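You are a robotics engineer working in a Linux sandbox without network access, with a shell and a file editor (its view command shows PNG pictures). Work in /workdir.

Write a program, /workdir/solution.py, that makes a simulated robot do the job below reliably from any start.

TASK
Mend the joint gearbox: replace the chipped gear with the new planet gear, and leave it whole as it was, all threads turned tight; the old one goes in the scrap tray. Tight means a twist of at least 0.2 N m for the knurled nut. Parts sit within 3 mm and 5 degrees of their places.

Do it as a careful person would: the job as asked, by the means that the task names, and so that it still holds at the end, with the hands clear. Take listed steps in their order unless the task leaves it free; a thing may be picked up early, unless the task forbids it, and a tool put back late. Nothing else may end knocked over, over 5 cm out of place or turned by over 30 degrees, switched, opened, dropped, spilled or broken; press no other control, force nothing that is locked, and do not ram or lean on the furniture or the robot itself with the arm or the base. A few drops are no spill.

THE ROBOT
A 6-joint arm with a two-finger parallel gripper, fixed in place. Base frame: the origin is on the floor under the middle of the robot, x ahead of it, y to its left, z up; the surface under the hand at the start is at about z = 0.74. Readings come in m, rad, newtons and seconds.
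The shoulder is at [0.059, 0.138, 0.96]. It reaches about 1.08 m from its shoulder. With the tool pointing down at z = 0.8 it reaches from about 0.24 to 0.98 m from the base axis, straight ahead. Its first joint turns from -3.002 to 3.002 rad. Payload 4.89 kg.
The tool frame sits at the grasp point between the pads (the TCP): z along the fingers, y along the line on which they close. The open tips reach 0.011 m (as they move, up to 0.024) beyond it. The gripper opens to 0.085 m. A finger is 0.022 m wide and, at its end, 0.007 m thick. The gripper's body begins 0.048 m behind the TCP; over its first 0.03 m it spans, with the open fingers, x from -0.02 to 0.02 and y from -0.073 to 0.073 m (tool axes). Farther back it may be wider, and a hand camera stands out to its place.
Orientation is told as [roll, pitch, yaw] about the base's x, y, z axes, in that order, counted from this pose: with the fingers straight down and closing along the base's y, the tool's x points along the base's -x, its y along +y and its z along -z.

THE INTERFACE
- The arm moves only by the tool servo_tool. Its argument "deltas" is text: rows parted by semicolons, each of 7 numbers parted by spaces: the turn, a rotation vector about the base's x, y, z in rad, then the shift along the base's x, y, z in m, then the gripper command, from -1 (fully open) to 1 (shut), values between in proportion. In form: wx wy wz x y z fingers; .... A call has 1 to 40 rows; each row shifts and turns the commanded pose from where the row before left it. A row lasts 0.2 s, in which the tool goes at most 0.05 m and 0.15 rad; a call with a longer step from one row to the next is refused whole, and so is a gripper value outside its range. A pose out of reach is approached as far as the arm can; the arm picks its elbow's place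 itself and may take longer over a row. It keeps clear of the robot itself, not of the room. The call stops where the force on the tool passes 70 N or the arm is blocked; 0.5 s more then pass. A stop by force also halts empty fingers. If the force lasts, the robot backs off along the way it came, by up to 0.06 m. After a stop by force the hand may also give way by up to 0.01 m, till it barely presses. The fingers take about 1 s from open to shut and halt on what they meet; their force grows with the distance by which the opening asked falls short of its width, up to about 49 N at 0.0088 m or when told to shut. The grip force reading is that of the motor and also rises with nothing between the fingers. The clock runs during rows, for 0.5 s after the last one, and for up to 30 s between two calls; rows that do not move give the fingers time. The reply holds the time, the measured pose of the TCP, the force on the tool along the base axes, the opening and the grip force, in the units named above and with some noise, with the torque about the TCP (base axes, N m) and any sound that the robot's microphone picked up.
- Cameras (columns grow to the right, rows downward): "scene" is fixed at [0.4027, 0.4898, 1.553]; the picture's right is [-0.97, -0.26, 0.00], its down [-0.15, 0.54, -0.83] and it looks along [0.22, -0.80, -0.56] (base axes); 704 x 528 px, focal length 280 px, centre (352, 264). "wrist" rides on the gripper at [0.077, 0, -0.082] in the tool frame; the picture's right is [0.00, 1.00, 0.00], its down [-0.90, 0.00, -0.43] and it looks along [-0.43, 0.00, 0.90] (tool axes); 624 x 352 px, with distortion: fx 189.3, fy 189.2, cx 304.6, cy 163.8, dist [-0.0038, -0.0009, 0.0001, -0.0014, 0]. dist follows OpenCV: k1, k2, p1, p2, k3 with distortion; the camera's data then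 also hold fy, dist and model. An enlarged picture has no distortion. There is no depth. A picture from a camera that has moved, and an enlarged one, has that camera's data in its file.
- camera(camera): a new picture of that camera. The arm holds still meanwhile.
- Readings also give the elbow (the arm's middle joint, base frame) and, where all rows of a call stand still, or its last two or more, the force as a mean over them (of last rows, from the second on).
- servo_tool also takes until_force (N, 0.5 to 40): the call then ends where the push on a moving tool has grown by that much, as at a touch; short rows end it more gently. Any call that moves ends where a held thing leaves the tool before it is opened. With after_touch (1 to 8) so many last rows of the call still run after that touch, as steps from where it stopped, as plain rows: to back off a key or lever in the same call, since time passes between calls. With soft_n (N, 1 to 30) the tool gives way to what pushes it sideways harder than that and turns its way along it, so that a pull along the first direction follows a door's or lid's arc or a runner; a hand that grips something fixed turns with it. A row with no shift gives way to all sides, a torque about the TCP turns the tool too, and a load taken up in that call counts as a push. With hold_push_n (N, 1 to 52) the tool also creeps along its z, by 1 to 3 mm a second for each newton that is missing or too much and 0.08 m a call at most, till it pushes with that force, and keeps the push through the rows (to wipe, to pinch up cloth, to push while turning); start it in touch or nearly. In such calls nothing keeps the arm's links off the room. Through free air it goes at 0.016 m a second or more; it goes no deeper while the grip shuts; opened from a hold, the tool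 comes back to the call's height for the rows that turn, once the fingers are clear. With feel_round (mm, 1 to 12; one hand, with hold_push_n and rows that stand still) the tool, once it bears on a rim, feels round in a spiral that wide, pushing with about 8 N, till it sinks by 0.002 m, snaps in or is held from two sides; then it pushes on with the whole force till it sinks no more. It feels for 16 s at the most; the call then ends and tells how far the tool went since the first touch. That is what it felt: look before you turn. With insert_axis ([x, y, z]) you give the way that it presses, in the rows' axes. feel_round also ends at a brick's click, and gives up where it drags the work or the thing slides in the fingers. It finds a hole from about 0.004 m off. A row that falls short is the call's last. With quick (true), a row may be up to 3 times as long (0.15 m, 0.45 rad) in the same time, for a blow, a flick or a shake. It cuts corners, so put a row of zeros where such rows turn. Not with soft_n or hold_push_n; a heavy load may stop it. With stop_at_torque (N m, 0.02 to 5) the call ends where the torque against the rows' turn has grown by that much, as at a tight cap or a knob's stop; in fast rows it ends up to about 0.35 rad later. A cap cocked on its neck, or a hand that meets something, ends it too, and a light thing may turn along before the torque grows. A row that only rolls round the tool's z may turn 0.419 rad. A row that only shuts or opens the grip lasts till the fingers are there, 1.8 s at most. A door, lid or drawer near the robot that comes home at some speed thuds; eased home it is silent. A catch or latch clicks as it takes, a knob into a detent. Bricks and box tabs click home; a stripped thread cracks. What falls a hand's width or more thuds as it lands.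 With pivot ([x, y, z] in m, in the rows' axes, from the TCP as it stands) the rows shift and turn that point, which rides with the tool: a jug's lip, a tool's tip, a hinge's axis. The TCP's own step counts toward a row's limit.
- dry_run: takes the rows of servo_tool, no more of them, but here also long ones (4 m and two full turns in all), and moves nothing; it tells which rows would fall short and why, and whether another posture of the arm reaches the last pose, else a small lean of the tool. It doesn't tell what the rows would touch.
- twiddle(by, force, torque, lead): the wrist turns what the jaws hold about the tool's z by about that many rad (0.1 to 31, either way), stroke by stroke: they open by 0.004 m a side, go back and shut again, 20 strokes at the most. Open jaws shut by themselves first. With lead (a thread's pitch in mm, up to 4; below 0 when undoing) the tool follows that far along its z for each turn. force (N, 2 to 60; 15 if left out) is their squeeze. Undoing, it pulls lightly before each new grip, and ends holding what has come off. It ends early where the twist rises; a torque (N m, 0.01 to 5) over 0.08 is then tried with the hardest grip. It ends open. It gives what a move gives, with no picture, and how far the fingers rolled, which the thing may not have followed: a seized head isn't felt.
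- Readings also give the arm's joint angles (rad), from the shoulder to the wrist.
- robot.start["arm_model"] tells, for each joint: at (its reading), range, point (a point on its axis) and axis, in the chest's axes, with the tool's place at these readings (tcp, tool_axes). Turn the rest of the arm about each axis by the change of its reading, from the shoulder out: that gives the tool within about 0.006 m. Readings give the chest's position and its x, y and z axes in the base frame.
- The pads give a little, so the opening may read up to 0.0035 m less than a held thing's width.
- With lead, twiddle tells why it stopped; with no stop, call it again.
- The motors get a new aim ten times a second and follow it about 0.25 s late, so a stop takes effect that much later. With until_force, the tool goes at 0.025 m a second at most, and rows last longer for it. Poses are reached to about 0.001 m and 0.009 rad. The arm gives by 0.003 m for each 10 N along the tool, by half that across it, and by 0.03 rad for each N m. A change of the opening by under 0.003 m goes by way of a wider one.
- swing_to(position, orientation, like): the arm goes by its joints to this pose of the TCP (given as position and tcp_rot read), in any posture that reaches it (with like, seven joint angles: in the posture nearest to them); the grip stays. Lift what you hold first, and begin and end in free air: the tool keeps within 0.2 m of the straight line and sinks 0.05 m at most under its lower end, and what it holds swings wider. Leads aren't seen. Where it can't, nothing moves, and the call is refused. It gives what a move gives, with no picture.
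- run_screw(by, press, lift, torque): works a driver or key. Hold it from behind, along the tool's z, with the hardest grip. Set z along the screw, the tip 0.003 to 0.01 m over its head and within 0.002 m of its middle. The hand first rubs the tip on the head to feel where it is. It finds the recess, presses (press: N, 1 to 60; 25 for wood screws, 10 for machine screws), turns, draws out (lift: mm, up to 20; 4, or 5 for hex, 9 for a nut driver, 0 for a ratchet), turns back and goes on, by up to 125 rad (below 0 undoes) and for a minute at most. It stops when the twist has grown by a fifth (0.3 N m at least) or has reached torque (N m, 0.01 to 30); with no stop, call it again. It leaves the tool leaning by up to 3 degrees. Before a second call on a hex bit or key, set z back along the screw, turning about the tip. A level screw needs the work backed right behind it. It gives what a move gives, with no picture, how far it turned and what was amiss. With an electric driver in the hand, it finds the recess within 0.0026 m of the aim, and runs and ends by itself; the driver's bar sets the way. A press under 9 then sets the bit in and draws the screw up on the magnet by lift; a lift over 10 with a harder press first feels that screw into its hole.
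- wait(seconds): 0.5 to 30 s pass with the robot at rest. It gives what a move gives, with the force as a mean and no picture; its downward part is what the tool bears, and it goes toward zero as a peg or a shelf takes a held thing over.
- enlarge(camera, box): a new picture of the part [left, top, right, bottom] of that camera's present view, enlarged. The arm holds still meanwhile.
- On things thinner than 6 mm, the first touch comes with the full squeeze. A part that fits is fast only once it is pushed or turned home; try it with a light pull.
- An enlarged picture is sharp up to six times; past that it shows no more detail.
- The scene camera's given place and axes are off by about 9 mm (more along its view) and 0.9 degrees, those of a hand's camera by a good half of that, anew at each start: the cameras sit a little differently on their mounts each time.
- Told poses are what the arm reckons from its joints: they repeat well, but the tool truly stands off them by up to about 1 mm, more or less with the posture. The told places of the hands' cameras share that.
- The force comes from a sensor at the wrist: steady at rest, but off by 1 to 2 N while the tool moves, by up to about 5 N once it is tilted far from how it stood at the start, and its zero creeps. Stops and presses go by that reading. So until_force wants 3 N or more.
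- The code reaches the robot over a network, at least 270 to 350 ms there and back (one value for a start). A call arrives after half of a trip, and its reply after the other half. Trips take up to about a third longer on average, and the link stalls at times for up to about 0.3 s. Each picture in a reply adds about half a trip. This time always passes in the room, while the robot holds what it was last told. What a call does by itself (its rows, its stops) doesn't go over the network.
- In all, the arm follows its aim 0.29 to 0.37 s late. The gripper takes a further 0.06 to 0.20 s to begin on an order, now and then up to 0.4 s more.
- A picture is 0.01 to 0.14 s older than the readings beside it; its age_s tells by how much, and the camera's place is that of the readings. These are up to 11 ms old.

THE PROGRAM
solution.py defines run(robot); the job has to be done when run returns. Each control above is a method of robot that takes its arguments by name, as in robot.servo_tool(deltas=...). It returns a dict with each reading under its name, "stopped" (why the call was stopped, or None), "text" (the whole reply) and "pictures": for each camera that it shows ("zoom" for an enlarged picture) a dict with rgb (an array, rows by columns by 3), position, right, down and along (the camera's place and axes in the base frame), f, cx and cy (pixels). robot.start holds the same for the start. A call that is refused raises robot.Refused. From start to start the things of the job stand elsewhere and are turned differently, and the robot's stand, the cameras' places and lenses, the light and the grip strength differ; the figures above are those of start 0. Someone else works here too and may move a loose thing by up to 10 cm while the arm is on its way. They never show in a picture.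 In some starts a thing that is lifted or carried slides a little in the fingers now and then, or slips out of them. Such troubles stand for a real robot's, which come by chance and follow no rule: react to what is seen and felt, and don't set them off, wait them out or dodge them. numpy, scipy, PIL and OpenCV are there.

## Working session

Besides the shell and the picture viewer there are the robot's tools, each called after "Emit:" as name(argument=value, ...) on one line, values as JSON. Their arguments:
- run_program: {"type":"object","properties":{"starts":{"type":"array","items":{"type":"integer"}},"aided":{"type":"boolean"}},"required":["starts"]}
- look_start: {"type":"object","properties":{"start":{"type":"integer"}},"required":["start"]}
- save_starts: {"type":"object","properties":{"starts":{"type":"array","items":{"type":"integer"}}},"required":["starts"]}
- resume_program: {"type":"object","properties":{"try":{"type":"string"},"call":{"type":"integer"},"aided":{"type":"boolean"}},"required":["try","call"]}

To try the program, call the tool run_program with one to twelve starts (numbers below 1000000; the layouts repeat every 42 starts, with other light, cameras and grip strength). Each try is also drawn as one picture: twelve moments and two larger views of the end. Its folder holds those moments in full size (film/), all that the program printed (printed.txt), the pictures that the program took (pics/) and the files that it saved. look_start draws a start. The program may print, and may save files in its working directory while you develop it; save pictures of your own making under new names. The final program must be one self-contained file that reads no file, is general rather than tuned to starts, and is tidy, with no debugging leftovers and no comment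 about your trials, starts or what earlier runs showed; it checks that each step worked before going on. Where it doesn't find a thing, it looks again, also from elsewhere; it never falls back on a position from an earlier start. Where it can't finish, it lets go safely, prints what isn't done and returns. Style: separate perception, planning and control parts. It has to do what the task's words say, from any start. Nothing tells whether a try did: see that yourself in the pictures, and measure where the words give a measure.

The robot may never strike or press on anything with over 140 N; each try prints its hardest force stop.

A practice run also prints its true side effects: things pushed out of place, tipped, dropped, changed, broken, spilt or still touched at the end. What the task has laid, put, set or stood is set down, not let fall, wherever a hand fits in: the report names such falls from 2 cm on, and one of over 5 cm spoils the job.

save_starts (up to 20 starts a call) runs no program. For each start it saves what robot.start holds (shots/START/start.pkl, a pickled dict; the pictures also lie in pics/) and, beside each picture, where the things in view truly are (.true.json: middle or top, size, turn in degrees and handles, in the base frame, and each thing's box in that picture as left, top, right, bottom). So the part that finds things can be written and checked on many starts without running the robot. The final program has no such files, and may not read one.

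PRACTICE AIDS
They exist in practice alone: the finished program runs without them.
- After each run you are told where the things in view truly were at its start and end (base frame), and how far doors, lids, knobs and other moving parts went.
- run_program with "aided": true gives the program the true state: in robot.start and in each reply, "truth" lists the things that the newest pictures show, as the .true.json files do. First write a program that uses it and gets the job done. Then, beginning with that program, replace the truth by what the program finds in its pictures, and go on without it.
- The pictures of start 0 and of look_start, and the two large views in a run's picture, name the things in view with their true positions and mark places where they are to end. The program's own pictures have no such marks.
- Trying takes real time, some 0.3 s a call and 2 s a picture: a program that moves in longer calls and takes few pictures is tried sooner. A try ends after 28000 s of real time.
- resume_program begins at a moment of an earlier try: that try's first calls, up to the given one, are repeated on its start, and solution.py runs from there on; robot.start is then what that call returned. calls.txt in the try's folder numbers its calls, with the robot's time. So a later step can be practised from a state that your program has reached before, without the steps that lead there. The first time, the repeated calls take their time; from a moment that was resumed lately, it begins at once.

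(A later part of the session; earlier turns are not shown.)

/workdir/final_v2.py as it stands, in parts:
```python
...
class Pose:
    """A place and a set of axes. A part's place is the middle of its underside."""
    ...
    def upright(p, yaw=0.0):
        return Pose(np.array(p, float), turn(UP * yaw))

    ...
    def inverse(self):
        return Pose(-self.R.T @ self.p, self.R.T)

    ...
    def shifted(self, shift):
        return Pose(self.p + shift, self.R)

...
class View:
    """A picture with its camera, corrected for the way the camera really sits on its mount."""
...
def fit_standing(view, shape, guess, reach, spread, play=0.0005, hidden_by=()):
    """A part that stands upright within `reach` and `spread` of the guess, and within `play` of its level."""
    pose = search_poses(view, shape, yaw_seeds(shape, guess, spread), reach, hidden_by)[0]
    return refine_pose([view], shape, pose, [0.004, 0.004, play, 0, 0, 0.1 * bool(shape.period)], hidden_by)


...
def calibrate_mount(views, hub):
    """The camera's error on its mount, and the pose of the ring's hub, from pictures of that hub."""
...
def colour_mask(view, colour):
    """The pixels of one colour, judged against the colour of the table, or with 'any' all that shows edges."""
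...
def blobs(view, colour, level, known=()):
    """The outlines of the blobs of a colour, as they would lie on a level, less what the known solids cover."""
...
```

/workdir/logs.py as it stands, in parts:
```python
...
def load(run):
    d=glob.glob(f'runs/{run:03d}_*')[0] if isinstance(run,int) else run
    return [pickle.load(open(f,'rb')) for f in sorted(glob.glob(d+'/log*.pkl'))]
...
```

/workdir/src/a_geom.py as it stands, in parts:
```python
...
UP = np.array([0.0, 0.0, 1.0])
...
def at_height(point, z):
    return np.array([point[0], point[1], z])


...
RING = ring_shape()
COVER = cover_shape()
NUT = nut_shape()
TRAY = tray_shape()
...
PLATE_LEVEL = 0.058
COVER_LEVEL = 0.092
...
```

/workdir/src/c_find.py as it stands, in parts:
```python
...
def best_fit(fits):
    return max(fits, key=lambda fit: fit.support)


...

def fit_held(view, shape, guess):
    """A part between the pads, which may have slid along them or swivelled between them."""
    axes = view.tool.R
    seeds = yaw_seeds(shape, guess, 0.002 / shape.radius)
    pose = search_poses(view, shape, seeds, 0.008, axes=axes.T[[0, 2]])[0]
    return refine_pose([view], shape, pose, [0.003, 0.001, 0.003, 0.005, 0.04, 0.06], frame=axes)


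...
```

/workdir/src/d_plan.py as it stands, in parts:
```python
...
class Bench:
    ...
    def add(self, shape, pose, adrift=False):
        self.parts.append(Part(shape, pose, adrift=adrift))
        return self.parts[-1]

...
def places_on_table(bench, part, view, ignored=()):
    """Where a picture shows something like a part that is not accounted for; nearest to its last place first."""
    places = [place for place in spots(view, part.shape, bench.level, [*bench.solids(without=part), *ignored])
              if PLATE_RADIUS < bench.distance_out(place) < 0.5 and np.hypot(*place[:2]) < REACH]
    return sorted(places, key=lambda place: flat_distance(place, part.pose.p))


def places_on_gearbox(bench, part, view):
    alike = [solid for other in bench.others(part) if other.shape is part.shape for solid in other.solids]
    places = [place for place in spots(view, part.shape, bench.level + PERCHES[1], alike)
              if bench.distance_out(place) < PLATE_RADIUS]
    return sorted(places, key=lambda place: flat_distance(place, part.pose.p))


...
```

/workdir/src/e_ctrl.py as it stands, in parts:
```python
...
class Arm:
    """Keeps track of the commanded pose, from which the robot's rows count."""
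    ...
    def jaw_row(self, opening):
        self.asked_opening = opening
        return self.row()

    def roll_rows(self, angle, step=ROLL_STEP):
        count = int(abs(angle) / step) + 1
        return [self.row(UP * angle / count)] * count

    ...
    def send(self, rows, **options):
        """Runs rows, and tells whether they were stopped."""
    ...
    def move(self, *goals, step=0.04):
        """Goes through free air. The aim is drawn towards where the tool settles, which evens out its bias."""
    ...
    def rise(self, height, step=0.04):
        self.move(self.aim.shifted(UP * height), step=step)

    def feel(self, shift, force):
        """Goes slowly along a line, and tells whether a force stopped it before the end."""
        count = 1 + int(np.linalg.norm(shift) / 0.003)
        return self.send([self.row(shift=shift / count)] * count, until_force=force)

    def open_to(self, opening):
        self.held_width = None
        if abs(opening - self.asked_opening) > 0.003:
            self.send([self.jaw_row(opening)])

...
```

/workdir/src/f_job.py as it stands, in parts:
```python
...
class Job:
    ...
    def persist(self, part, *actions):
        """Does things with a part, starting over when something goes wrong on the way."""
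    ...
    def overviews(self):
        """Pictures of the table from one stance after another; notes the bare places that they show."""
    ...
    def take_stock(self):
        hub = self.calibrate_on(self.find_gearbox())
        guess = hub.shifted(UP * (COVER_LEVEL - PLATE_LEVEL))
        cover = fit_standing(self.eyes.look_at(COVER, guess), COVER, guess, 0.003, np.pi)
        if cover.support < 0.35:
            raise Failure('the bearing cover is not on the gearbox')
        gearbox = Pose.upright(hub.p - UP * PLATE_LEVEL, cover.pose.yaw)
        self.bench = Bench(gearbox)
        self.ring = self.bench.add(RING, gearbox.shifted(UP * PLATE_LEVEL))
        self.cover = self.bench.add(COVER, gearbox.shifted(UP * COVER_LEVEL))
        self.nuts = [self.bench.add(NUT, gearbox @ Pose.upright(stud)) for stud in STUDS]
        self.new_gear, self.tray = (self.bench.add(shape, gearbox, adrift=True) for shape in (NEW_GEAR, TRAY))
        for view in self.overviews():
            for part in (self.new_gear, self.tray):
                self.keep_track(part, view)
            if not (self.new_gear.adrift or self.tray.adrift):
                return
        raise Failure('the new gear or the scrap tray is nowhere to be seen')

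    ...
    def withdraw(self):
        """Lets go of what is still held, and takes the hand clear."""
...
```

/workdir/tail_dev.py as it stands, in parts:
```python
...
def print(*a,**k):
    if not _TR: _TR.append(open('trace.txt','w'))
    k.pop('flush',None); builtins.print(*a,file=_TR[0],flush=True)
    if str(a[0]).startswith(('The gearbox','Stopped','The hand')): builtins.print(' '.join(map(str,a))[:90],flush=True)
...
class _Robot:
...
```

```bash
cd /workdir && sed -n 262,400p src/a_geom.py; cat src/b_fit.py
```

```text
def tip_reach(opening):
    """How far the finger tips stand out beyond the TCP."""
    return np.interp(opening, [0, 0.015, 0.026, 0.04, 0.06, 0.085], [0.0237, 0.024, 0.0238, 0.0226, 0.0191, 0.0106])


def finger_solids(opening):
    """The fingers and the palm as convex solids in the tool's frame."""
    y, z = opening / 2 / MM, tip_reach(opening) / MM
    pad = [(side * x, y + dy, z + dz) for x, dz in ((8, 0), (11, -4), (11, -39)) for side in (-1, 1) for dy in (0, 7)]
    back = [(x, y + dy, z + dz) for x in (-7.5, 7.5) for dy, dz in ((7, -6), (12, -8), (17, -30), (7, -30))]
    link = [(x, yy, zz) for x in (-15, 15)
            for yy, zz in ((y, z - 38), (y + 16, z - 32), (min(y + 40, 70), z - 58), (5, -60), (55, -70))]
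    solids = [np.array(s) * MM * [1, side, 1] for s in (pad, back, link) for side in (1, -1)]
    return solids + [slab([(-28, 38), (28, 38)], -70, -50)]


@lru_cache(maxsize=64)
def hand_cloud(opening):
    """Points all through the hand and its camera, in the tool's frame."""
    wrist, camera = lathe((42, -78), (42, -260), count=12), slab([(40, 40), (105, 40)], -125, -68)
    return filled(finger_solids(opening) + [wrist, camera])


# ======================================================================================
# Perception: pictures in, poses out
# ======================================================================================

class View:
    """A picture with its camera, corrected for the way the camera really sits on its mount."""

    def __init__(self, picture, mount_error=np.zeros(6), tool=None, opening=0.0):
        self.picture, self.tool, self.opening = picture, tool, opening
        self.rgb = np.asarray(picture['rgb'], np.float32)
        self.size = np.array(self.rgb.shape[1::-1])
        self.f = picture['f']
        self.centre = np.array([picture['cx'], picture['cy']]) - 0.5
        self.camera = self.camera_for(mount_error)
        self._channels = {}
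        self._hand_mask = None

    def camera_for(self, mount_error):
        axes = np.stack([self.picture[key] for key in ('right', 'down', 'along')], 1)
        return Pose(np.array(self.picture['position']), axes) @ Pose(mount_error[:3], turn(mount_error[3:]))

    def project(self, points, camera=None):
        camera = camera or self.camera
        local = (points - camera.p) @ camera.R
        return self.centre + self.f * local[..., :2] / np.maximum(local[..., 2:], 0.005)

    def cast(self, pixels, z):
        """Where the pixels' rays meet the level z."""
        flat = (np.asarray(pixels, float) - self.centre) / self.f
        rays = np.concatenate([flat, np.ones_like(flat[..., :1])], -1) @ self.camera.R.T
        return self.camera.p + rays * (z - self.camera.p[2]) / np.minimum(rays[..., 2:], -0.02)

    def pixels_per_metre(self, point):
        return self.f / max((point - self.camera.p) @ self.camera.R[:, 2], 0.02)

    def contains(self, pixels, margin=2):
        return np.all((pixels > margin) & (pixels < self.size - 1 - margin), -1)

    def draw(self, solids, mask=None):
        """Fills in the outlines of convex solids."""
        mask = np.zeros(self.size[::-1], np.uint8) if mask is None else mask
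        for solid in solids:
            corners = np.round(np.clip(self.project(solid), -2e4, 2e4) * 16).astype(np.int32)
            cv2.fillConvexPoly(mask, cv2.convexHull(corners), 1, shift=4)
        return mask

    @property
    def hand_mask(self):
        if self._hand_mask is None:
            solids = [] if self.tool is None else [self.tool.apply(s) for s in finger_solids(self.opening)]
            self._hand_mask = cv2.dilate(self.draw(solids), np.ones((7, 7), np.uint8))
        return self._hand_mask

    def channel(self, name, blur=0.8):
        """One of 'light', 'pale', 'orange' and 'blue', scaled so that a clear edge is a step of 0.2 or more."""
        if (name, blur) not in self._channels:
            red, green, blue = cv2.split(cv2.GaussianBlur(self.rgb, (0, 0), blur))
            total = red + green + blue
            if name in ('light', 'pale'):
                level = total if name == 'light' else np.minimum(red, blue)
                image = np.log(level + 0.25 * np.percentile(level[::4, ::4], 90) + 1)
            else:
                warmth = 1.5 * (red - blue) / (cv2.GaussianBlur(total, (0, 0), 4 * blur + 2) + 40)
                image = warmth if name == 'orange' else -warmth
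            self._channels[name, blur] = image
        return self._channels[name, blur]

    def sample(self, image, pixels):
        return map_coordinates(image, [pixels[..., 1], pixels[..., 0]], order=1, mode='nearest')

    def covered(self, mask, pixels):
        index = np.clip(np.round(pixels).astype(int), 0, self.size - 1)
        return mask[index[..., 1], index[..., 0]] > 0


@dataclass
class Edges:
    """Points along a part's visible edges, in its own frame, with their normals in one picture."""
    points: np.ndarray
    normals: np.ndarray
    channels: np.ndarray
    signs: np.ndarray


def spaced_along(view, pose, line, spacing):
    """Evenly spaced points on a line of a part, their pixels, and the normals to its right in the picture."""
    pixels = view.project(pose.apply(line))
    steps = np.diff(pixels, axis=0)
    lengths = np.linalg.norm(steps, axis=1) + 1e-9
    ends = np.cumsum(lengths)
    along = np.arange(spacing / 2, min(ends[-1], 1e4), spacing)
    index = np.searchsorted(ends, along)
    share = (1 - (ends[index] - along) / lengths[index])[:, None]
    points = line[index] * (1 - share) + line[index + 1] * share
    normals = steps[index][:, ::-1] * [-1, 1] / lengths[index, None]
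    return points, view.project(pose.apply(points)), normals


def visible_edges(view, shape, pose, hidden_by=(), spacing=4.0):
    """The part's outline and marks, less what the hand or the given solids may hide."""
    own = view.draw([pose.apply(solid) for solid in shape.solids])
    hidden = view.draw(hidden_by, view.hand_mask.copy())
    found = []

    def keep(points, pixels, normals, shown, channel, sign):
        shown = shown & view.contains(pixels) & ~view.covered(hidden, pixels)
        count = shown.sum()
        found.append((points[shown], normals[shown], np.full(count, channel, object), np.full(count, sign)))

    for solid in shape.bulk:
        corners = view.project(pose.apply(solid)).astype(np.float32)
        hull = cv2.convexHull(corners, clockwise=True, returnPoints=False)[:, 0]
        points, pixels, normals = spaced_along(view, pose, solid[np.r_[hull, hull[0]]], spacing)
        keep(points, pixels, normals, ~view.covered(own, pixels + 2.5 * normals), shape.channel, shape.sign)
    for mark in shape.marks:
        towards_camera = view.camera.p - pose.apply(mark.points[0])
        if mark.side * unit(towards_camera) @ pose.R[:, 2] > 0.3:
            points, pixels, normals = spaced_along(view, pose, mark.points, spacing)
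            keep(points, pixels, normals, np.ones(len(points), bool), mark.channel, mark.sign)
    return Edges(*[np.concatenate(column) for column in zip(*found)])


def contrast(view, edges, pixels, gap, blur):
    """The step across each edge, positive where it is as the part's model has it."""
    steps = np.zeros(pixels.shape[:-1])
    for name in set(edges.channels):
        chosen = edges.channels == name
        image, here, offset = view.channel(name, blur), pixels[..., chosen, :], gap * edges.normals[chosen]
        steps[..., chosen] = view.sample(image, here - offset) - view.sample(image, here + offset)
    return np.where(edges.signs == 0, np.abs(steps), steps * edges.signs)


def search_poses(view, shape, seeds, reach, hidden_by=(), axes=np.eye(3)[:2]):
    """The seed poses, each slid by up to `reach` along two axes to where it fits best; the best first."""
    step = max(3.0 / view.pixels_per_metre(seeds[0].p), reach / 14)
    gap = step * view.pixels_per_metre(seeds[0].p)
    line = np.arange(-round(reach / step), round(reach / step) + 1) * step
    shifts = np.stack(np.meshgrid(line, line), -1).reshape(-1, 2) @ axes
    scored = [(-np.inf, seeds[0])]
    for seed in seeds:
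        edges = visible_edges(view, shape, seed, hidden_by, spacing=8.0)
        if len(edges.points) >= 12:
            pixels = view.project(seed.apply(edges.points) + shifts[:, None])
            steps = contrast(view, edges, pixels, gap, round(gap / 2)) * ~view.covered(view.hand_mask, pixels)
            scores = np.clip(steps, -0.1, 0.25).mean(1)
            scored.append((scores.max(), seed.shifted(shifts[scores.argmax()])))
    return [pose for _, pose in sorted(scored, key=lambda entry: -entry[0])]


@dataclass
class Fit:
    pose: Pose
    support: float      # the share of the part's expected edges that the picture shows


def nearest_edges(view, edges, pose, window):
    """For each edge point: the pixel of the picture's edge next to it, and that edge's step."""
    pixels = view.project(pose.apply(edges.points))
    offsets = np.arange(-window, window + 0.25, 0.5)
    steps = contrast(view, edges, pixels + offsets[:, None, None] * edges.normals, 1.0, 0.8)
    best = np.clip(np.argmax(steps * np.exp(-0.5 * (offsets / window) ** 2)[:, None], 0), 1, len(offsets) - 2)
    before, peak, after = (steps[best + k, np.arange(len(best))] for k in (-1, 0, 1))
    between = np.clip(0.5 * (after - before) / np.maximum(2 * peak - before - after, 1e-4), -1, 1)
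    return pixels + (offsets[best] + 0.5 * between)[:, None] * edges.normals, peak


def refine_pose(views, shape, pose, leeway, hidden_by=(), frame=np.eye(3)):
    """Pulls a pose onto the edges in some pictures.

    `leeway` tells how far it may be off along and about the axes of `frame`; 0 holds it fast.
    """
    start, leeway = pose, np.asarray(leeway, float)
    free = np.flatnonzero(leeway)

    def posed(values):
        change = np.zeros(6)
        change[free] = values * leeway[free]
        axes = turn(frame @ change[3:]) @ start.R
        return Pose(shape.middle(start) + frame @ change[:3] - axes @ UP * shape.height / 2, axes)

    def misses(values):
        trial = posed(values)
        return np.concatenate([np.sum((view.project(trial.apply(edges.points)) - targets) * edges.normals, 1)
                               for view, edges, targets in zip(views, outlines, all_targets)])

    values = np.zeros(len(free))
    for window in (9, 7, 5, 4, 3, 3):
        outlines = [visible_edges(view, shape, pose, hidden_by) for view in views]
        if min(len(edges.points) for edges in outlines) < 20:
            return Fit(pose, 0.0)
        all_targets, steps = zip(*[nearest_edges(view, edges, pose, window) for view, edges in zip(views, outlines)])
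        steps = np.concatenate(steps)
        for _ in range(3):
            miss = misses(values)
            slopes = np.stack([(misses(values + 1e-3 * nudge) - miss) / 1e-3 for nudge in np.eye(len(free))], 1)
            weights = 0.1 * np.clip(steps / 0.08, 0, 1) / (1 + (miss / (0.35 * window)) ** 2) ** 2
            values = values - np.linalg.solve(slopes.T * weights @ slopes + np.eye(len(free)),
                                              slopes.T * weights @ miss + values)
        pose = posed(values)
    tolerance = max(1.5, 0.4 * MM * views[0].pixels_per_metre(pose.p))
    return Fit(pose, float(np.mean((np.abs(misses(values)) < tolerance) & (steps > 0.025))))
```

```bash
cd /workdir && cat > /tmp/ld.py <<'EOF'
import sys,json,numpy as np,cv2
sys.path.insert(0,'/workdir')
from PIL import Image
def pic(path):
    j=json.load(open(path+'.json')); j['rgb']=np.array(Image.open(path+'.png').convert('RGB')); return j
def view(S,path,opening=0.085,me=np.zeros(6)):
    p=pic(path)
    v=S.View(p)
    # tool pose from camera
    Rm=np.stack([[0,1,0],[-0.9,0,-0.43],[-0.43,0,0.9]],1).astype(float); U,_,Vt=np.linalg.svd(Rm); Rm=U@Vt
    mount=S.Pose(np.array([0.077,0,-0.082]),Rm)
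    tool=v.camera@mount.inverse()
    return S.View(p,me,tool,opening)
EOF
python3 - <<'EOF'
import sys; sys.path.insert(0,'/tmp')
from ld import *
import final_v2 as S
v=view(S,'runs/026_start38/pics/285_zoom')
m=cv2.medianBlur(S.colour_mask(v,'any'),13)
im=np.vstack([v.rgb.astype(np.uint8),np.dstack([m*255]*3)])
a=view(S,'runs/026_start38/pics/257_zoom').rgb.astype(np.uint8)
print(im.shape,a.shape)
Image.fromarray(np.hstack([im,np.vstack([a,a*0])[:im.shape[0]]]) if a.shape==v.rgb.shape else im).save('/tmp/m38.png')
for b in S.blobs(v,'any',0.75):
    c,r=cv2.minEnclosingCircle(b); print(np.round(c,3),round(r,3))
EOF
```

```text
(700, 624, 3) (350, 624, 3)
[1.711 1.436] 0.122
[1.662 1.642] 0.13
[ 1.616 -0.834] 0.318
[1.258 1.207] 0.533
[ 1.215 -0.682] 0.378
[1.05 0.32] 0.264
[0.764 0.307] 0.024
[ 0.745 -0.198] 0.113
[0.856 0.013] 0.257
[0.666 0.273] 0.025
[ 0.659 -0.028] 0.028
[0.654 0.68 ] 0.026
[0.658 0.79 ] 0.068
[0.727 0.748] 0.316
```

View /tmp/m38.png

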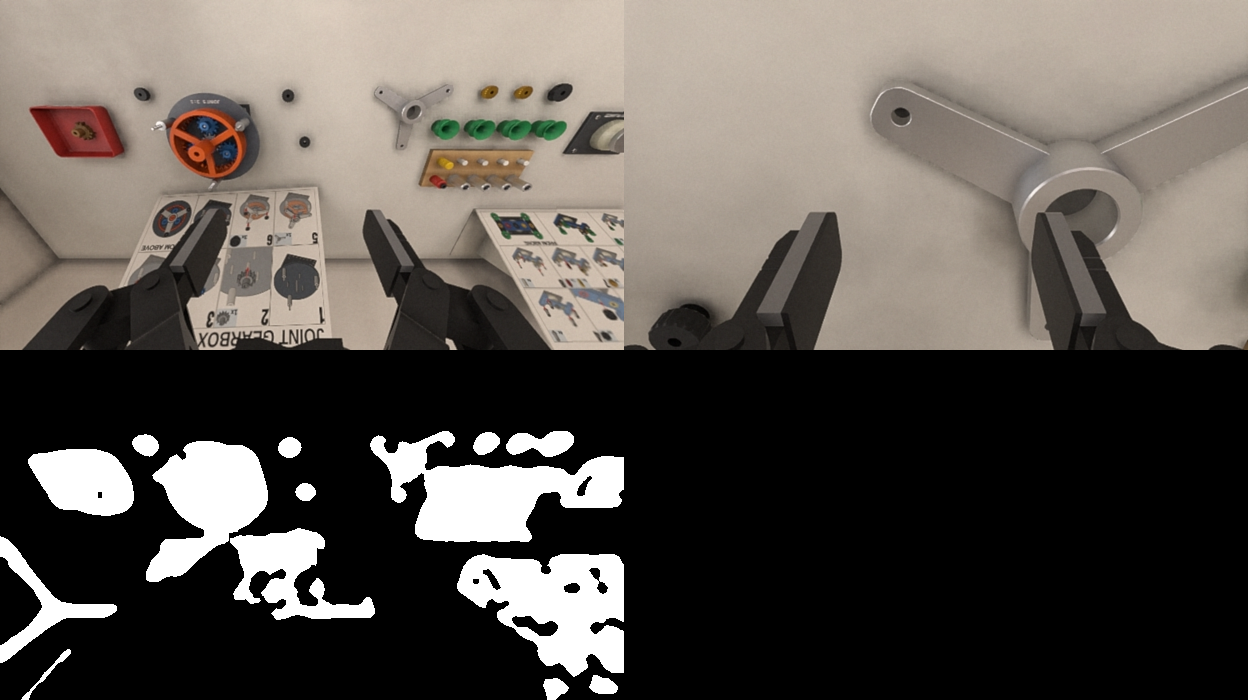

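```bash
cd /workdir && cat > /tmp/t1.py <<'EOF'
import sys,time; sys.path.insert(0,'/tmp')
from ld import *
import final_v2 as S
from itertools import product
def fits_round(view, shape, guess, reach):
    line = np.arange(-3, 4) * reach / 3
    shifts = [np.array([x, y, 0]) for x, y in product(line, line) if np.hypot(x, y) < 1.1 * reach]
    fits = [S.fit_standing(view, shape, guess.shifted(shift), reach / 6, np.pi) for shift in shifts]
    return sorted(fits, key=lambda fit: -fit.support)
for n in ('285','330','261','268','306'):
    v=view(S,f'runs/026_start38/pics/{n}_zoom')
    t=time.time()
    f=fits_round(v,S.COVER,S.Pose.upright([0.661,0.44,0.74],0.3),0.105)
    print(n,round(time.time()-t,1),[(np.round(x.pose.p[:2],3).tolist(),round(x.support,2)) for x in f[:6]])
EOF
python3 /tmp/t1.py
```

```text
285 2.6 [([0.696, 0.527], 0.56), ([0.696, 0.527], 0.49), ([0.708, 0.531], 0.47), ([0.682, 0.529], 0.43), ([0.682, 0.526], 0.38), ([0.68, 0.496], 0.28)]
330 2.9 [([0.707, 0.532], 0.53), ([0.695, 0.527], 0.51), ([0.695, 0.526], 0.5), ([0.683, 0.529], 0.49), ([0.683, 0.526], 0.41), ([0.682, 0.496], 0.29)]
261 3.0 [([0.693, 0.531], 0.74), ([0.695, 0.529], 0.68), ([0.677, 0.539], 0.47), ([0.715, 0.518], 0.42), ([0.676, 0.492], 0.38), ([0.647, 0.566], 0.31)]
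268 3.8 [([0.696, 0.531], 0.62), ([0.696, 0.531], 0.62), ([0.71, 0.528], 0.39), ([0.681, 0.536], 0.37), ([0.697, 0.495], 0.3), ([0.678, 0.517], 0.3)]
306 3.3 [([0.692, 0.531], 0.7), ([0.696, 0.528], 0.57), ([0.723, 0.51], 0.39), ([0.676, 0.532], 0.35), ([0.677, 0.524], 0.34), ([0.676, 0.491], 0.33)]
```

```bash
cd /workdir && python3 - <<'EOF'
p='src/c_find.py';s=open(p).read()
s=s.replace('''def fit_held(view, shape, guess):''','''def fit_anywhere(view, shape, guess, reach):
    """A part that stands upright within a wide `reach` of the guess, searched for patch by patch."""
    line = np.linspace(-reach, reach, 7)
    shifts = [np.array([x, y, 0]) for x, y in product(line, line) if np.hypot(x, y) < 1.1 * reach]
    return best_fit(fit_standing(view, shape, guess.shifted(shift), reach / 6, np.pi) for shift in shifts)


def fit_held(view, shape, guess):''')
open(p,'w').write(s)

p='src/d_plan.py';s=open(p).read()
s=s.replace('''def places_on_gearbox(bench, part, view):''','''def places_nearby(bench, part, view):
    """Where a large part's outline shows near its last place; among other things it makes no blob of its own."""
    fit = fit_anywhere(view, part.shape, Pose.upright(at_height(part.pose.p, bench.level)), 0.105)
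    return [fit.pose.p] if fit.support > 0.45 else []


def places_on_gearbox(bench, part, view):''')
open(p,'w').write(s)

p='src/f_job.py';s=open(p).read()
s=s.replace('''        for view in self.overviews():
            yield from places_on_table(bench, part, view, ignored''','''        for view in self.overviews():
            if not part.shape.waist:
                yield from places_nearby(bench, part, view)
            yield from places_on_table(bench, part, view, ignored''')
open(p,'w').write(s)
EOF
cat tail_dev.py; ./build.sh
```

```text
# ---- development logging
import pickle, sys, time
np.set_printoptions(precision=1, suppress=True, linewidth=200)
_STD=('time:','position:','tcp_rot:','contact_force:','torque:','opening:','grasp_force:','joint angles','elbow','chest','joints allow','mean force')
_S=dict(n=0,call=0,truth=None,job=None,faults=0,rng=None,hit={})
_FAULT=0.0
_EDGE=False
_PER=2
_MAXF=5
import builtins
_TR=[]
def print(*a,**k):
    if not _TR: _TR.append(open('trace.txt','w'))
    k.pop('flush',None); builtins.print(*a,file=_TR[0],flush=True)
    if str(a[0]).startswith(('The gearbox','Stopped','The hand')): builtins.print(' '.join(map(str,a))[:90],flush=True)
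def _ps(p): return '%s y%.1f t%s'%(p.p*1000,np.degrees(p.yaw),np.degrees(p.R[:2,2]))+(' TILT%.0f'%np.degrees(p.tilt) if p.tilt>0.1 else '')
def _who():
    f=sys._getframe(2); n=[]
    while f and len(n)<4:
        if f.f_code.co_name not in('send','call','move','<lambda>','run','_run','<listcomp>','<genexpr>','look_at','g','servo_tool'): n.append(f.f_code.co_name)
        f=f.f_back
    return '<'.join(n[:3])
class _Robot:
    def __init__(s,r):
        s.r=r; s.start=r.start; s.Refused=r.Refused
        _S['rng']=np.random.default_rng(int(np.asarray(r.start['pictures']['wrist']['rgb']).sum())%100003)
    def servo_tool(s,**k):
        job,rng=_S['job'],_S['rng']
        rows=k['deltas'].split(';')
        n=None
        if job and job.load and job.arm.held_width and len(k)==1 and len(rows)>2 and _S['faults']<_MAXF and _who().startswith(('travel','rise','pick_up')) and _S['hit'].get(id(job.load),0)<_PER:
            if _EDGE and job.load.shape in(COVER,):
                ps=job.arm.aim.p+np.cumsum([[float(x) for x in r.split()[3:6]] for r in rows],0)
                d=np.array([job.bench.distance_out(p) for p in ps]); want=rng.uniform(0.025,0.11)
                if d.max()-d.min()>0.1: n=int(np.clip(np.argmin(abs(d-want)),1,len(rows)-1))
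            elif rng.random()<_FAULT*(0.5 if job.load.shape is NUT else 1.3): n=rng.integers(1,len(rows))
        if n:
            _S['faults']+=1; _S['hit'][id(job.load)]=_S['hit'].get(id(job.load),0)+1
            g=1-2*(job.arm.opening+0.012)/WIDE_OPEN
            print('FAULT: dropping',job.load.shape.name,'at row',n,'of',len(rows))
            s._servo(deltas=';'.join(rows[:n]+[' '.join(r.split()[:6]+['%.3f'%g]) for r in rows[n:n+2]]+['0 0 0 0 0 0 %.3f'%g]))
            r=dict(s._servo(deltas='0 0 0 0 0 0 1')); r['stopped']='it left the tool'
            return r
        return s._servo(**k)
    def _servo(s,**k):
        _S['call']+=1
        r=s.r.servo_tool(**k)
        print('#%d'%_S['call'],'t%.0f'%r['time'],_who(),np.array(r['position'])*1000,np.degrees(r['tcp_rot']),'F',np.array(r['contact_force']),'Tz',r['torque'][2],'o%.1f/%.0f'%(r['opening']*1000,r['grasp_force']),'|'.join(l[:110] for l in r['text'].split('\n') if not l.startswith(_STD)),flush=True)
        return r
    def enlarge(s,**k):
        _S['call']+=1
        r=s.r.enlarge(**k); _S['truth']=r.get('truth')
        for x in _S['truth'] or []:
            if x['name']=='leaflet': print('   LEAFLET',x['centre'],x['yaw'],x.get('size'),x.get('tilt'))
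        return r
    def __getattr__(s,n): return getattr(s.r,n)
_look=Eyes.look
def _look2(self,*a,**k):
    v=_look(self,*a,**k); _S['n']+=1; v.n=_S['n']
    pickle.dump(dict(tag=_who(),pic=v.picture,r={k:x for k,x in self.arm.reading.items() if k not in('pictures','truth')},truth=_S['truth'],c=self.mount_error,call=_S['call'],bench=_S['job'].bench and (_S['job'].bench.gearbox.p,_S['job'].bench.gearbox.R)),open('log%03d.pkl'%_S['n'],'wb'))
    return v
Eyes.look=_look2
def _wrapfit(f):
    def g(view,shape,guess,*a,**k):
        t0=time.process_time()
        r=f(view,shape,guess,*a,**k); t=''
        c=[x for x in _S['truth'] or [] if x['name']==shape.name and 'centre' in x]
        if c:
            x=min(c,key=lambda x:np.linalg.norm(np.array(x['centre'])-r.pose.p)); t='TRUE %s z%s y%s t%s'%(np.array(x['centre'][:2])*1000,x['foot_top_z'][0],x['yaw'],x['tilt'])
        many=isinstance(view,list)
        print('   L%d'%getattr(view[0] if many else view,'n',0),f.__name__,shape.name,_ps(r.pose),'S%.2f'%r.support,'d',(r.pose.p-(guess[0] if many else guess.p))*1000,t,'cpu%.0f'%(time.process_time()-t0) if many else '',flush=True)
        return r
    return g
fit_standing=_wrapfit(fit_standing); fit_held=_wrapfit(fit_held); fit_fallen=_wrapfit(fit_fallen)
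_cal=calibrate_mount
def calibrate_mount(*a):
    r=_cal(*a); print('CAL',r and (r[0]*1000,r[1].p*1000)); return r
_lp=places_on_table
def places_on_table(b,p,v,**k):
    r=_lp(b,p,v,**k); print('   L%d places'%v.n,p.shape.name,[(x*1000).round().tolist() for x in r[:6]]); return r
_init=Job.__init__
def _init2(self,robot): _init(self,robot); _S['job']=self
Job.__init__=_init2
_run=run
def run(robot): _run(_Robot(robot))
1716 solution.py
```

Emit:
run_program(starts=[38,31,32], aided=true)

```text
start 38: the program ran to its end; ended at 876 s after 391 calls; force stops 0; side effects: none; picture: runs/027_start38/film.png
truly, at the start (base frame, m): sun gear middle [0.74, 0.127, 0.809], turned -90.0 degrees; planet gear middle [0.789, -0.03, 0.751], turned -78.0 degrees; planet gear middle [0.758, 0.159, 0.809], turned -75.0 degrees; ring gear middle [0.74, 0.127, 0.831], turned -90.0 degrees; bearing cover middle [0.757, 0.127, 0.843], turned -90.0 degrees; knurled nut middle [0.819, 0.127, 0.848], turned -90.0 degrees; knurled nut middle [0.7, 0.196, 0.848], turned -90.0 degrees; knurled nut middle [0.7, 0.059, 0.848], turned -90.0 degrees; chipped gear middle [0.704, 0.126, 0.809], turned -75.0 degrees; scrap top [0.735, -0.178, 0.744], turned -90.0 degrees
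truly, at the end (base frame, m): sun gear middle [0.74, 0.127, 0.809], turned -90.0 degrees; planet gear middle [0.704, 0.128, 0.809], turned -75.0 degrees; planet gear middle [0.758, 0.096, 0.809], turned -75.0 degrees; planet gear middle [0.758, 0.159, 0.809], turned -75.0 degrees; ring gear middle [0.74, 0.128, 0.831], turned -90.0 degrees; bearing cover middle [0.757, 0.128, 0.843], turned -90.0 degrees; knurled nut middle [0.819, 0.127, 0.848], turned -169.0 degrees; knurled nut middle [0.7, 0.196, 0.848], turned -175.0 degrees; knurled nut middle [0.701, 0.059, 0.848], turned -167.0 degrees; chipped gear middle [0.735, -0.179, 0.755], turned -74.0 degrees; scrap top [0.735, -0.178, 0.744], turned -90.0 degrees; leaflet middle [0.991, 0.144, 0.873], turned -86.0 degrees
The gearbox is mended.

start 31: the program ran to its end; ended at 907 s after 387 calls; force stops 0; side effects: none; picture: runs/027_start31/film.png
truly, at the start (base frame, m): sun gear middle [0.64, 0.127, 0.809], turned -90.0 degrees; planet gear middle [0.533, -0.011, 0.751], turned -20.0 degrees; planet gear middle [0.658, 0.159, 0.809], turned -75.0 degrees; ring gear middle [0.64, 0.127, 0.831], turned -90.0 degrees; bearing cover middle [0.657, 0.127, 0.843], turned -90.0 degrees; knurled nut middle [0.719, 0.127, 0.848], turned -90.0 degrees; knurled nut middle [0.6, 0.196, 0.848], turned -90.0 degrees; knurled nut middle [0.6, 0.059, 0.848], turned -90.0 degrees; chipped gear middle [0.604, 0.126, 0.809], turned -75.0 degrees; scrap top [0.695, -0.074, 0.744], turned -174.0 degrees
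truly, at the end (base frame, m): sun gear middle [0.64, 0.127, 0.809], turned -90.0 degrees; planet gear middle [0.604, 0.127, 0.809], turned -16.0 degrees; planet gear middle [0.658, 0.096, 0.809], turned -75.0 degrees; planet gear middle [0.658, 0.159, 0.809], turned -75.0 degrees; ring gear middle [0.64, 0.128, 0.831], turned -90.0 degrees; bearing cover middle [0.658, 0.128, 0.843], turned -90.0 degrees; knurled nut middle [0.719, 0.127, 0.848], turned -170.0 degrees; knurled nut middle [0.601, 0.196, 0.848], turned -177.0 degrees; knurled nut middle [0.6, 0.059, 0.848], turned -167.0 degrees; chipped gear middle [0.695, -0.075, 0.755], turned -75.0 degrees; scrap top [0.695, -0.074, 0.744], turned -174.0 degrees; scrap tray middle [0.695, -0.074, 0.755], turned -174.0 degrees
The gearbox is mended.

start 32: the program ran to its end; ended at 924 s after 399 calls; force stops 0; side effects: none; picture: runs/027_start32/film.png
truly, at the start (base frame, m): sun gear middle [0.64, 0.077, 0.809], turned -90.0 degrees; planet gear middle [0.764, -0.019, 0.751], turned 69.0 degrees; planet gear middle [0.658, 0.046, 0.809], turned -75.0 degrees; planet gear middle [0.658, 0.109, 0.809], turned -75.0 degrees; ring gear middle [0.64, 0.077, 0.831], turned -90.0 degrees; bearing cover middle [0.657, 0.077, 0.843], turned -90.0 degrees; knurled nut middle [0.719, 0.077, 0.848], turned -90.0 degrees; knurled nut middle [0.6, 0.146, 0.848], turned -90.0 degrees; knurled nut middle [0.6, 0.009, 0.848], turned -90.0 degrees; chipped gear middle [0.604, 0.076, 0.809], turned -75.0 degrees; scrap top [0.635, -0.228, 0.744], turned -90.0 degrees
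truly, at the end (base frame, m): sun gear middle [0.64, 0.077, 0.809], turned -90.0 degrees; planet gear middle [0.604, 0.077, 0.809], turned 75.0 degrees; planet gear middle [0.658, 0.046, 0.809], turned -75.0 degrees; planet gear middle [0.658, 0.109, 0.809], turned -75.0 degrees; ring gear middle [0.64, 0.078, 0.831], turned -90.0 degrees; bearing cover middle [0.656, 0.078, 0.843], turned -90.0 degrees; knurled nut middle [0.719, 0.078, 0.848], turned -162.0 degrees; knurled nut middle [0.6, 0.146, 0.848], turned 175.0 degrees; knurled nut middle [0.6, 0.009, 0.848], turned -157.0 degrees; chipped gear middle [0.635, -0.228, 0.755], turned -69.0 degrees; scrap top [0.635, -0.228, 0.744], turned -90.0 degrees
The gearbox is mended.
```

```bash
cd /workdir && cat build.sh; grep -n "" runs/026_start38/calls.txt | sed -n 212,222p; python3 - <<'EOF'
import sys,time; sys.path.insert(0,'/tmp')
from ld import *
import final_v2 as S
import glob
fs=sorted(glob.glob('runs/026_start38/pics/*_zoom.json'))
print([f.split('/')[-1] for f in fs[:12]])
views=[view(S,f[:-5]) for f in fs[2:10]]
print(S.calibrate_mount(views,S.Pose.upright([0.74,0.1275,0.798])))
EOF
```

```text
#!/bin/sh
cd /workdir; cat src/[a-z]_*.py > solution.py; [ "$1" = clean ] || cat ${1:-tail_dev.py} >> solution.py
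python3 -c "import solution" && wc -l solution.py
212:212 478.6 s servo_tool
213:213 478.8 s enlarge
214:214 480.8 s servo_tool
215:215 483.7 s servo_tool
216:216 485.3 s servo_tool
217:217 485.5 s enlarge
218:218 487.7 s servo_tool
219:219 488.9 s servo_tool
220:220 492.1 s servo_tool
221:221 492.4 s enlarge
222:222 495.3 s servo_tool
['002_zoom.json', '003_zoom.json', '005_zoom.json', '008_zoom.json', '011_zoom.json', '013_zoom.json', '016_zoom.json', '018_zoom.json', '021_zoom.json', '024_zoom.json', '025_zoom.json', '027_zoom.json']
(array([ 0.00212292, -0.00553123,  0.00520083,  0.00051361,  0.01418246,
       -0.0033872 ]), Pose(p=array([0.73978605, 0.12778089, 0.79809959]), R=array([[1., 0., 0.],
       [0., 1., 0.],
       [0., 0., 1.]])))
```

```bash
cd /workdir && cp tail_dev.py tail_38.py && cat >> tail_38.py <<'EOF'

def run(robot):
    robot.start=dict(robot.wait(seconds=0.5)); robot.start['pictures']=robot.camera(camera='wrist')['pictures']
    job=Job(_Robot(robot))
    job.arm.asked_opening=0.06
    job.eyes.mount_error=np.array([0.00212292,-0.00553123,0.00520083,0.00051361,0.01418246,-0.0033872])
    g=Pose.upright([0.7398,0.1278,0.74])
    b=job.bench=Bench(g)
    job.ring=b.add(RING,g.shifted(UP*PLATE_LEVEL))
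    job.cover=b.add(COVER,Pose.upright([0.661,0.44,0.74])); job.cover.seat=g.shifted(UP*COVER_LEVEL)
    job.tray=b.add(TRAY,Pose.upright([0.735,-0.178,0.74]))
    job.nuts=[b.add(NUT,Pose.upright([*p,0.74])) for p in ((0.756,0.311),(0.657,0.276),(0.657,-0.02))]
    job.persist(job.cover,job.install)
    job.withdraw()
    print('The gearbox cover test done')
EOF
./build.sh tail_38.py
```

```text
1731 solution.py
```

Emit:
resume_program(try="026_start38", call=221, aided=true)

```text
start 38: the program ran to its end; ended at 565 s after 35 calls; force stops 0; side effects: none; picture: runs/028_start38/film.png
truly, at the start (base frame, m): sun gear middle [0.74, 0.127, 0.809], turned -90.0 degrees; planet gear middle [0.789, -0.03, 0.751], turned -78.0 degrees; planet gear middle [0.758, 0.159, 0.809], turned -75.0 degrees; ring gear middle [0.74, 0.127, 0.831], turned -90.0 degrees; bearing cover middle [0.757, 0.127, 0.843], turned -90.0 degrees; knurled nut middle [0.819, 0.127, 0.848], turned -90.0 degrees; knurled nut middle [0.7, 0.196, 0.848], turned -90.0 degrees; knurled nut middle [0.7, 0.059, 0.848], turned -90.0 degrees; chipped gear middle [0.704, 0.126, 0.809], turned -75.0 degrees; scrap top [0.735, -0.178, 0.744], turned -90.0 degrees
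truly, at the end (base frame, m): sun gear middle [0.74, 0.127, 0.809], turned -90.0 degrees; planet gear middle [0.704, 0.127, 0.809], turned -75.0 degrees; planet gear middle [0.758, 0.096, 0.809], turned -75.0 degrees; planet gear middle [0.758, 0.159, 0.809], turned -75.0 degrees; ring gear middle [0.74, 0.128, 0.831], turned -90.0 degrees; bearing cover middle [0.758, 0.128, 0.843], turned -90.0 degrees; knurled nut middle [0.756, 0.311, 0.748], turned -126.0 degrees; knurled nut middle [0.657, 0.276, 0.748], turned -133.0 degrees; knurled nut middle [0.657, -0.02, 0.748], turned -118.0 degrees; chipped gear middle [0.735, -0.179, 0.755], turned -74.0 degrees; scrap top [0.735, -0.178, 0.744], turned -90.0 degrees; leaflet middle [0.991, 0.144, 0.873], turned -86.0 degrees
The gearbox cover test done
```

```bash
cd /workdir && grep -v LEAFLET runs/028_start38/trace.txt | awk '!/L2 fit_standing/ || /S0.[5-9]/' | cut -c1-190 | head -60; tail -3 runs/026_start32/calls.txt; python3 - <<'EOF'
import glob,json,numpy as np
for f in sorted(glob.glob('runs/026_start32/pics/*.json'))[2:]:
    j=json.load(open(f))
    print(f.split('/')[-1][:3], np.round(j['position'],2), round(j['f']),end=' | ')
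EOF
```

```text
#1 t497 travel<examine<locate [661.1 440.3 823. ] [0.1 0.2 0.2] F [ 2.  -0.3  1.2] Tz 0.01 o60.0/0 
#2 t499 travel<examine<locate [661.  440.4 807.3] [0.2 0.1 0.2] F [1.1 0.  1.1] Tz 0.02 o60.0/0 
   L1 fit_standing bearing cover [670.5 444.2 739.9] y58.5 t[0. 0.] S0.10 d [ 9.5  4.2 -0.1] TRUE [704. 537.] z0.74 y-88.0 t0 
#4 t501 open_to<locate<install [661.  440.4 807.3] [0.2 0.1 0.2] F [1.  0.1 0.9] Tz 0.01 o85.2/0 
#5 t502 travel<overviews<likely_places [660.9 440.4 822.9] [0.2 0.1 0.2] F [1.2 0.1 1.1] Tz -0.02 o85.2/0 
#6 t505 travel<overviews<likely_places [ 629.9  127.6 1090.6] [0.4 0.1 0.2] F [ 0.5 -0.1  1.1] Tz -0.02 o85.2/0 
   L2 fit_standing bearing cover [678.4 539.  740. ] y-1.5 t[0. 0.] S0.54 d [17.4 -6.   0. ] TRUE [704. 537.] z0.74 y-88.0 t0 
   L2 fit_standing bearing cover [684.2 537.3 740. ] y1.0 t[0. 0.] S0.69 d [-11.8  -7.7   0. ] TRUE [704. 537.] z0.74 y-88.0 t0 
#8 t513 travel<inspect<locate [684.9 538.  924.1] [   0.    -0.1 -120.4] F [ 1.3 -0.1  1. ] Tz 0.0 o85.2/0 
#10 t516 travel<inspect<locate [684.6 537.5 924. ] [ -0.2  -0.2 -40.3] F [0.8 0.2 1.2] Tz 0.0 o85.2/0 
   L3 fit_fallen bearing cover [687.7 535.5 740.9] y1.9 t[-0.6  0.2] S0.78 d [ 3.5 -1.8  0.9] TRUE [704. 537.] z0.74 y-88.0 t0 cpu11
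#12 t529 open_to<examine<inspect [684.6 537.5 924. ] [ -0.2  -0.2 -39.9] F [1.2 0.8 1.2] Tz 0.0 o60.0/0 
#13 t531 travel<examine<inspect [688.2 536.  808.9] [0.2 0.3 2. ] F [1.2 0.2 1.3] Tz 0.0 o60.0/0 
   L5 fit_standing bearing cover [686.5 536.2 740.2] y1.9 t[0. 0.] S0.79 d [-1.1  0.7 -0.7] TRUE [704. 537.] z0.74 y-88.0 t0 
#15 t534 travel<reach_round<pick_up [687.3 536.  798.1] [0.2 0.3 1.9] F [ 1.8 -0.2  1.3] Tz 0.0 o60.0/0 
#16 t536 feel<reach_round<pick_up [687.2 536.1 773.2] [0.2 0.2 1.9] F [ 1.  -0.4  1.3] Tz 0.0 o60.0/0 
#17 t538 take_hold<take_hold<pick_up [687.1 536.  773.2] [-0.2  0.   1.9] F [ 0.9 -0.4  3.2] Tz -0.06 o48.0/42 
#18 t540 pick_up<pick_up_squarely<install [686.8 535.9 784.6] [-0.2  0.   1.9] F [ 2.   0.3 -0.9] Tz -0.03 o48.0/41 
#19 t542 travel<put_in_seat<install [686.6 536.1 803.2] [-0.2  0.   1.9] F [ 1.4  0.4 -0.6] Tz -0.01 o48.0/41 
#20 t546 travel<put_in_seat<install [741.5 127.7 909.9] [-0.5  0.1  0.1] F [ 1.   0.4 -0.8] Tz -0.02 o48.0/41 
   L6 fit_held bearing cover [740.7 127.4 876. ] y0.1 t[-0.1  0.2] S0.78 d [-0.2  0.  -0.9] TRUE [758. 127.] z0.875 y-90.0 t0 
#22 t548 put_in_seat<install<persist [741.5 128.  909.4] [-0.5  0.1  0.1] F [ 1.3  0.6 -1. ] Tz -0.02 o48.0/42 
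#23 t550 feel<press_home<put_in_seat [741.2 127.8 896.2] [-0.6  0.1  0.1] F [ 1.8  0.  -0.4] Tz 0.0 o48.0/41 stopped in row 8: the force on the tool changed by as much as was asked; the comm
   L7 fit_held bearing cover [739.5 127.8 865.2] y-0.2 t[2.7 0.3] S0.64 d [-1.   0.3  2.8] TRUE [758. 128.] z0.855 y-90.0 t5 
#25 t555 feel_for_hole<press_home<put_in_seat [741.  128.2 865.1] [-0.2 -0.5  0.1] F [1.  1.2 1.1] Tz 0.0 o48.0/41 the tool went since the first touch: [-0.0003, 0.0, -0.0121]|stopped in row
#26 t556 feel<press_home<put_in_seat [741.  128.1 865.1] [-0.2 -0.5  0.1] F [1.1 0.3 1.1] Tz 0.01 o48.0/41 stopped in row 3: the force on the tool changed by as much as was asked; the comman
   L8 fit_held bearing cover [740.4 128.2 832.4] y-0.0 t[-0.  -0.1] S0.77 d [ 0.8 -0.1 -1.6] TRUE [758. 128.] z0.832 y-90.0 t0 
#28 t559 open_to<let_go<put_in_seat [741.1 128.2 865.1] [-0.2 -0.5  0.1] F [ 1.3  0.6 -0.2] Tz 0.0 o60.4/0 
#29 t560 travel<examine<install [740.8 128.  885.4] [-0.2 -0.6  0. ] F [1.  0.3 0.5] Tz -0.01 o60.4/0 
#30 t561 travel<examine<install [739.8 128.2 898.4] [0.  0.  0.1] F [0.4 0.1 0.3] Tz -0.01 o60.4/0 
   L9 fit_standing bearing cover [740.2 127.9 832.7] y-0.0 t[0. 0.] S0.83 d [0.4 0.1 0.7] TRUE [758. 128.] z0.832 y-90.0 t0 
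#32 t563 rise<free_hand<withdraw [740.  128.2 928.7] [-0.1 -0.1  0.1] F [0.9 0.2 0.5] Tz 0.0 o60.4/0 
#33 t565 travel<withdraw<<module> [ 629.5  127.7 1089.9] [ 0.  -0.2  0. ] F [ 1.  -0.2  1.1] Tz -0.01 o60.4/0 
The gearbox cover test done
463 1073.1 s enlarge
464 1074.7 s servo_tool
465 1076.8 s servo_tool
002 [0.52 0.08 1.13] 182 | 003 [0.52 0.08 1.13] 508 | 005 [0.57 0.08 1.05] 1050 | 008 [0.63 0.08 1.  ] 653 | 010 [0.64 0.06 1.02] 807 | 013 [0.67 0.01 0.98] 746 | 015 [0.63 0.   1.01] 824 | 018 [0.68 0.15 0.98] 734 | 020 [0.64 0.1  1.02] 807 | 023 [0.57 0.08 0.98] 734 | 024 [0.57 0.08 0.98] 431 | 026 [0.45 0.08 1.17] 182 | 027 [0.45 0.08 1.17] 1137 | 029 [0.45 0.08 1.17] 944 | 031 [0.45 0.08 1.17] 182 | 035 [0.64 0.08 0.98] 1135 | 075 [0.45 0.08 1.17] 182 | 079 [0.52 0.14 0.98] 1122 | 116 [0.45 0.08 1.17] 182 | 119 [0.52 0.01 0.98] 1122 | 153 [0.45 0.08 1.17] 182 | 157 [0.56 0.08 0.98] 417 | 171 [0.45 0.08 1.17] 182 | 174 [0.56 0.08 0.98] 437 | 190 [0.59 0.08 0.98] 617 | 193 [0.53 0.08 0.95] 972 | 200 [ 0.58 -0.23  0.91] 357 | 208 [ 0.58 -0.23  0.91] 357 | 209 [ 0.58 -0.23  0.91] 182 | 212 [0.59 0.08 0.98] 623 | 217 [ 0.69 -0.02  0.89] 959 | 224 [0.53 0.07 0.95] 918 | 231 [0.53 0.08 0.95] 974 | 234 [0.59 0.08 0.98] 617 | 238 [ 0.36 -0.04  0.92] 434 | 241 [0.45 0.08 1.17] 182 | 243 [ 0.31 -0.06  0.96] 370 | 246 [ 0.36 -0.14  0.96] 370 | 249 [ 0.31 -0.08  0.92] 437 | 257 [0.56 0.08 1.01] 387 | 263 [0.56 0.08 0.98] 439 | 267 [0.36 0.16 0.89] 420 | 275 [0.56 0.08 0.99] 378 | 278 [0.56 0.08 0.98] 378 | 284 [0.56 0.08 0.98] 417 | 289 [ 0.63 -0.08  0.88] 1135 | 300 [0.66 0.01 0.98] 629 | 302 [ 0.76 -0.    0.98] 629 | 305 [0.45 0.08 1.17] 182 | 308 [ 0.61 -0.08  0.93] 901 | 312 [ 0.71 -0.09  0.88] 688 | 329 [0.45 0.08 1.17] 182 | 332 [ 0.65 -0.14  0.88] 688 | 334 [ 0.75 -0.16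  0.88] 688 | 347 [0.45 0.08 1.17] 182 | 350 [ 0.64 -0.15  0.88] 688 | 352 [ 0.74 -0.17  0.88] 688 | 356 [ 0.63 -0.1   0.88] 1122 | 363 [0.64 0.08 0.97] 1122 | 369 [0.64 0.08 0.99] 1135 | 408 [0.64 0.08 0.98] 1122 | 411 [0.48 0.22 0.88] 1135 | 418 [0.52 0.15 0.97] 1103 | 424 [0.52 0.15 0.99] 1122 | 461 [0.52 0.15 0.98] 1122 | 464 [ 0.48 -0.07  0.88] 1135 | 472 [0.52 0.01 0.97] 1103 | 478 [0.52 0.01 0.99] 1122 | 517 [0.52 0.   0.98] 1135 | 
```

View /workdir/runs/026_start32/film.png

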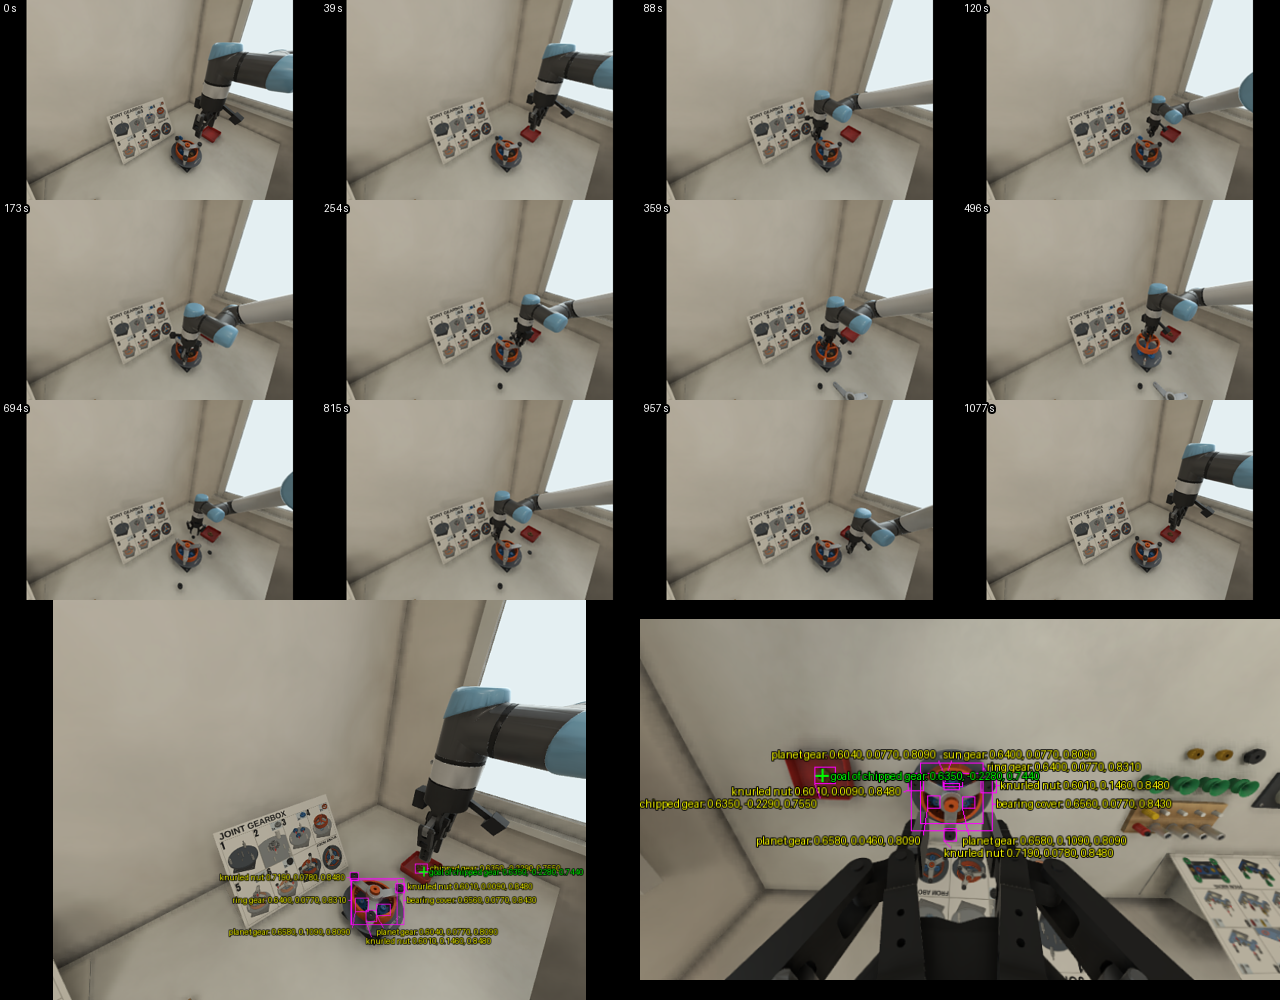

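```bash
cd /workdir && cp tail_dev.py tail_32.py && cat >> tail_32.py <<'EOF'

def run(robot):
    robot.start=dict(robot.wait(seconds=0.5))
    arm=Arm(_Robot(robot)); arm.open_to(0.0375)
    for p in ((0.719,0.078),(0.601,0.146)):
        arm.move(Pose.tool([*p,0.92],0.0)); arm.move(Pose.tool([*p,0.892],0.0))
        arm.feel(np.array([*p,0.8665])-arm.aim.p,8)
        zero=arm.reading['torque'][2]
        arm.send([arm.jaw_row(0.0)])
        tw=[]
        for _ in range(10):
            arm.send(arm.roll_rows(-0.06,0.031),stop_at_torque=0.7); tw.append(round(arm.reading['torque'][2]-zero,2))
        print('The gearbox nut',p,tw)
        arm.open_to(0.0375); arm.rise(0.05)
EOF
./build.sh tail_32.py
```

```text
1730 solution.py
```

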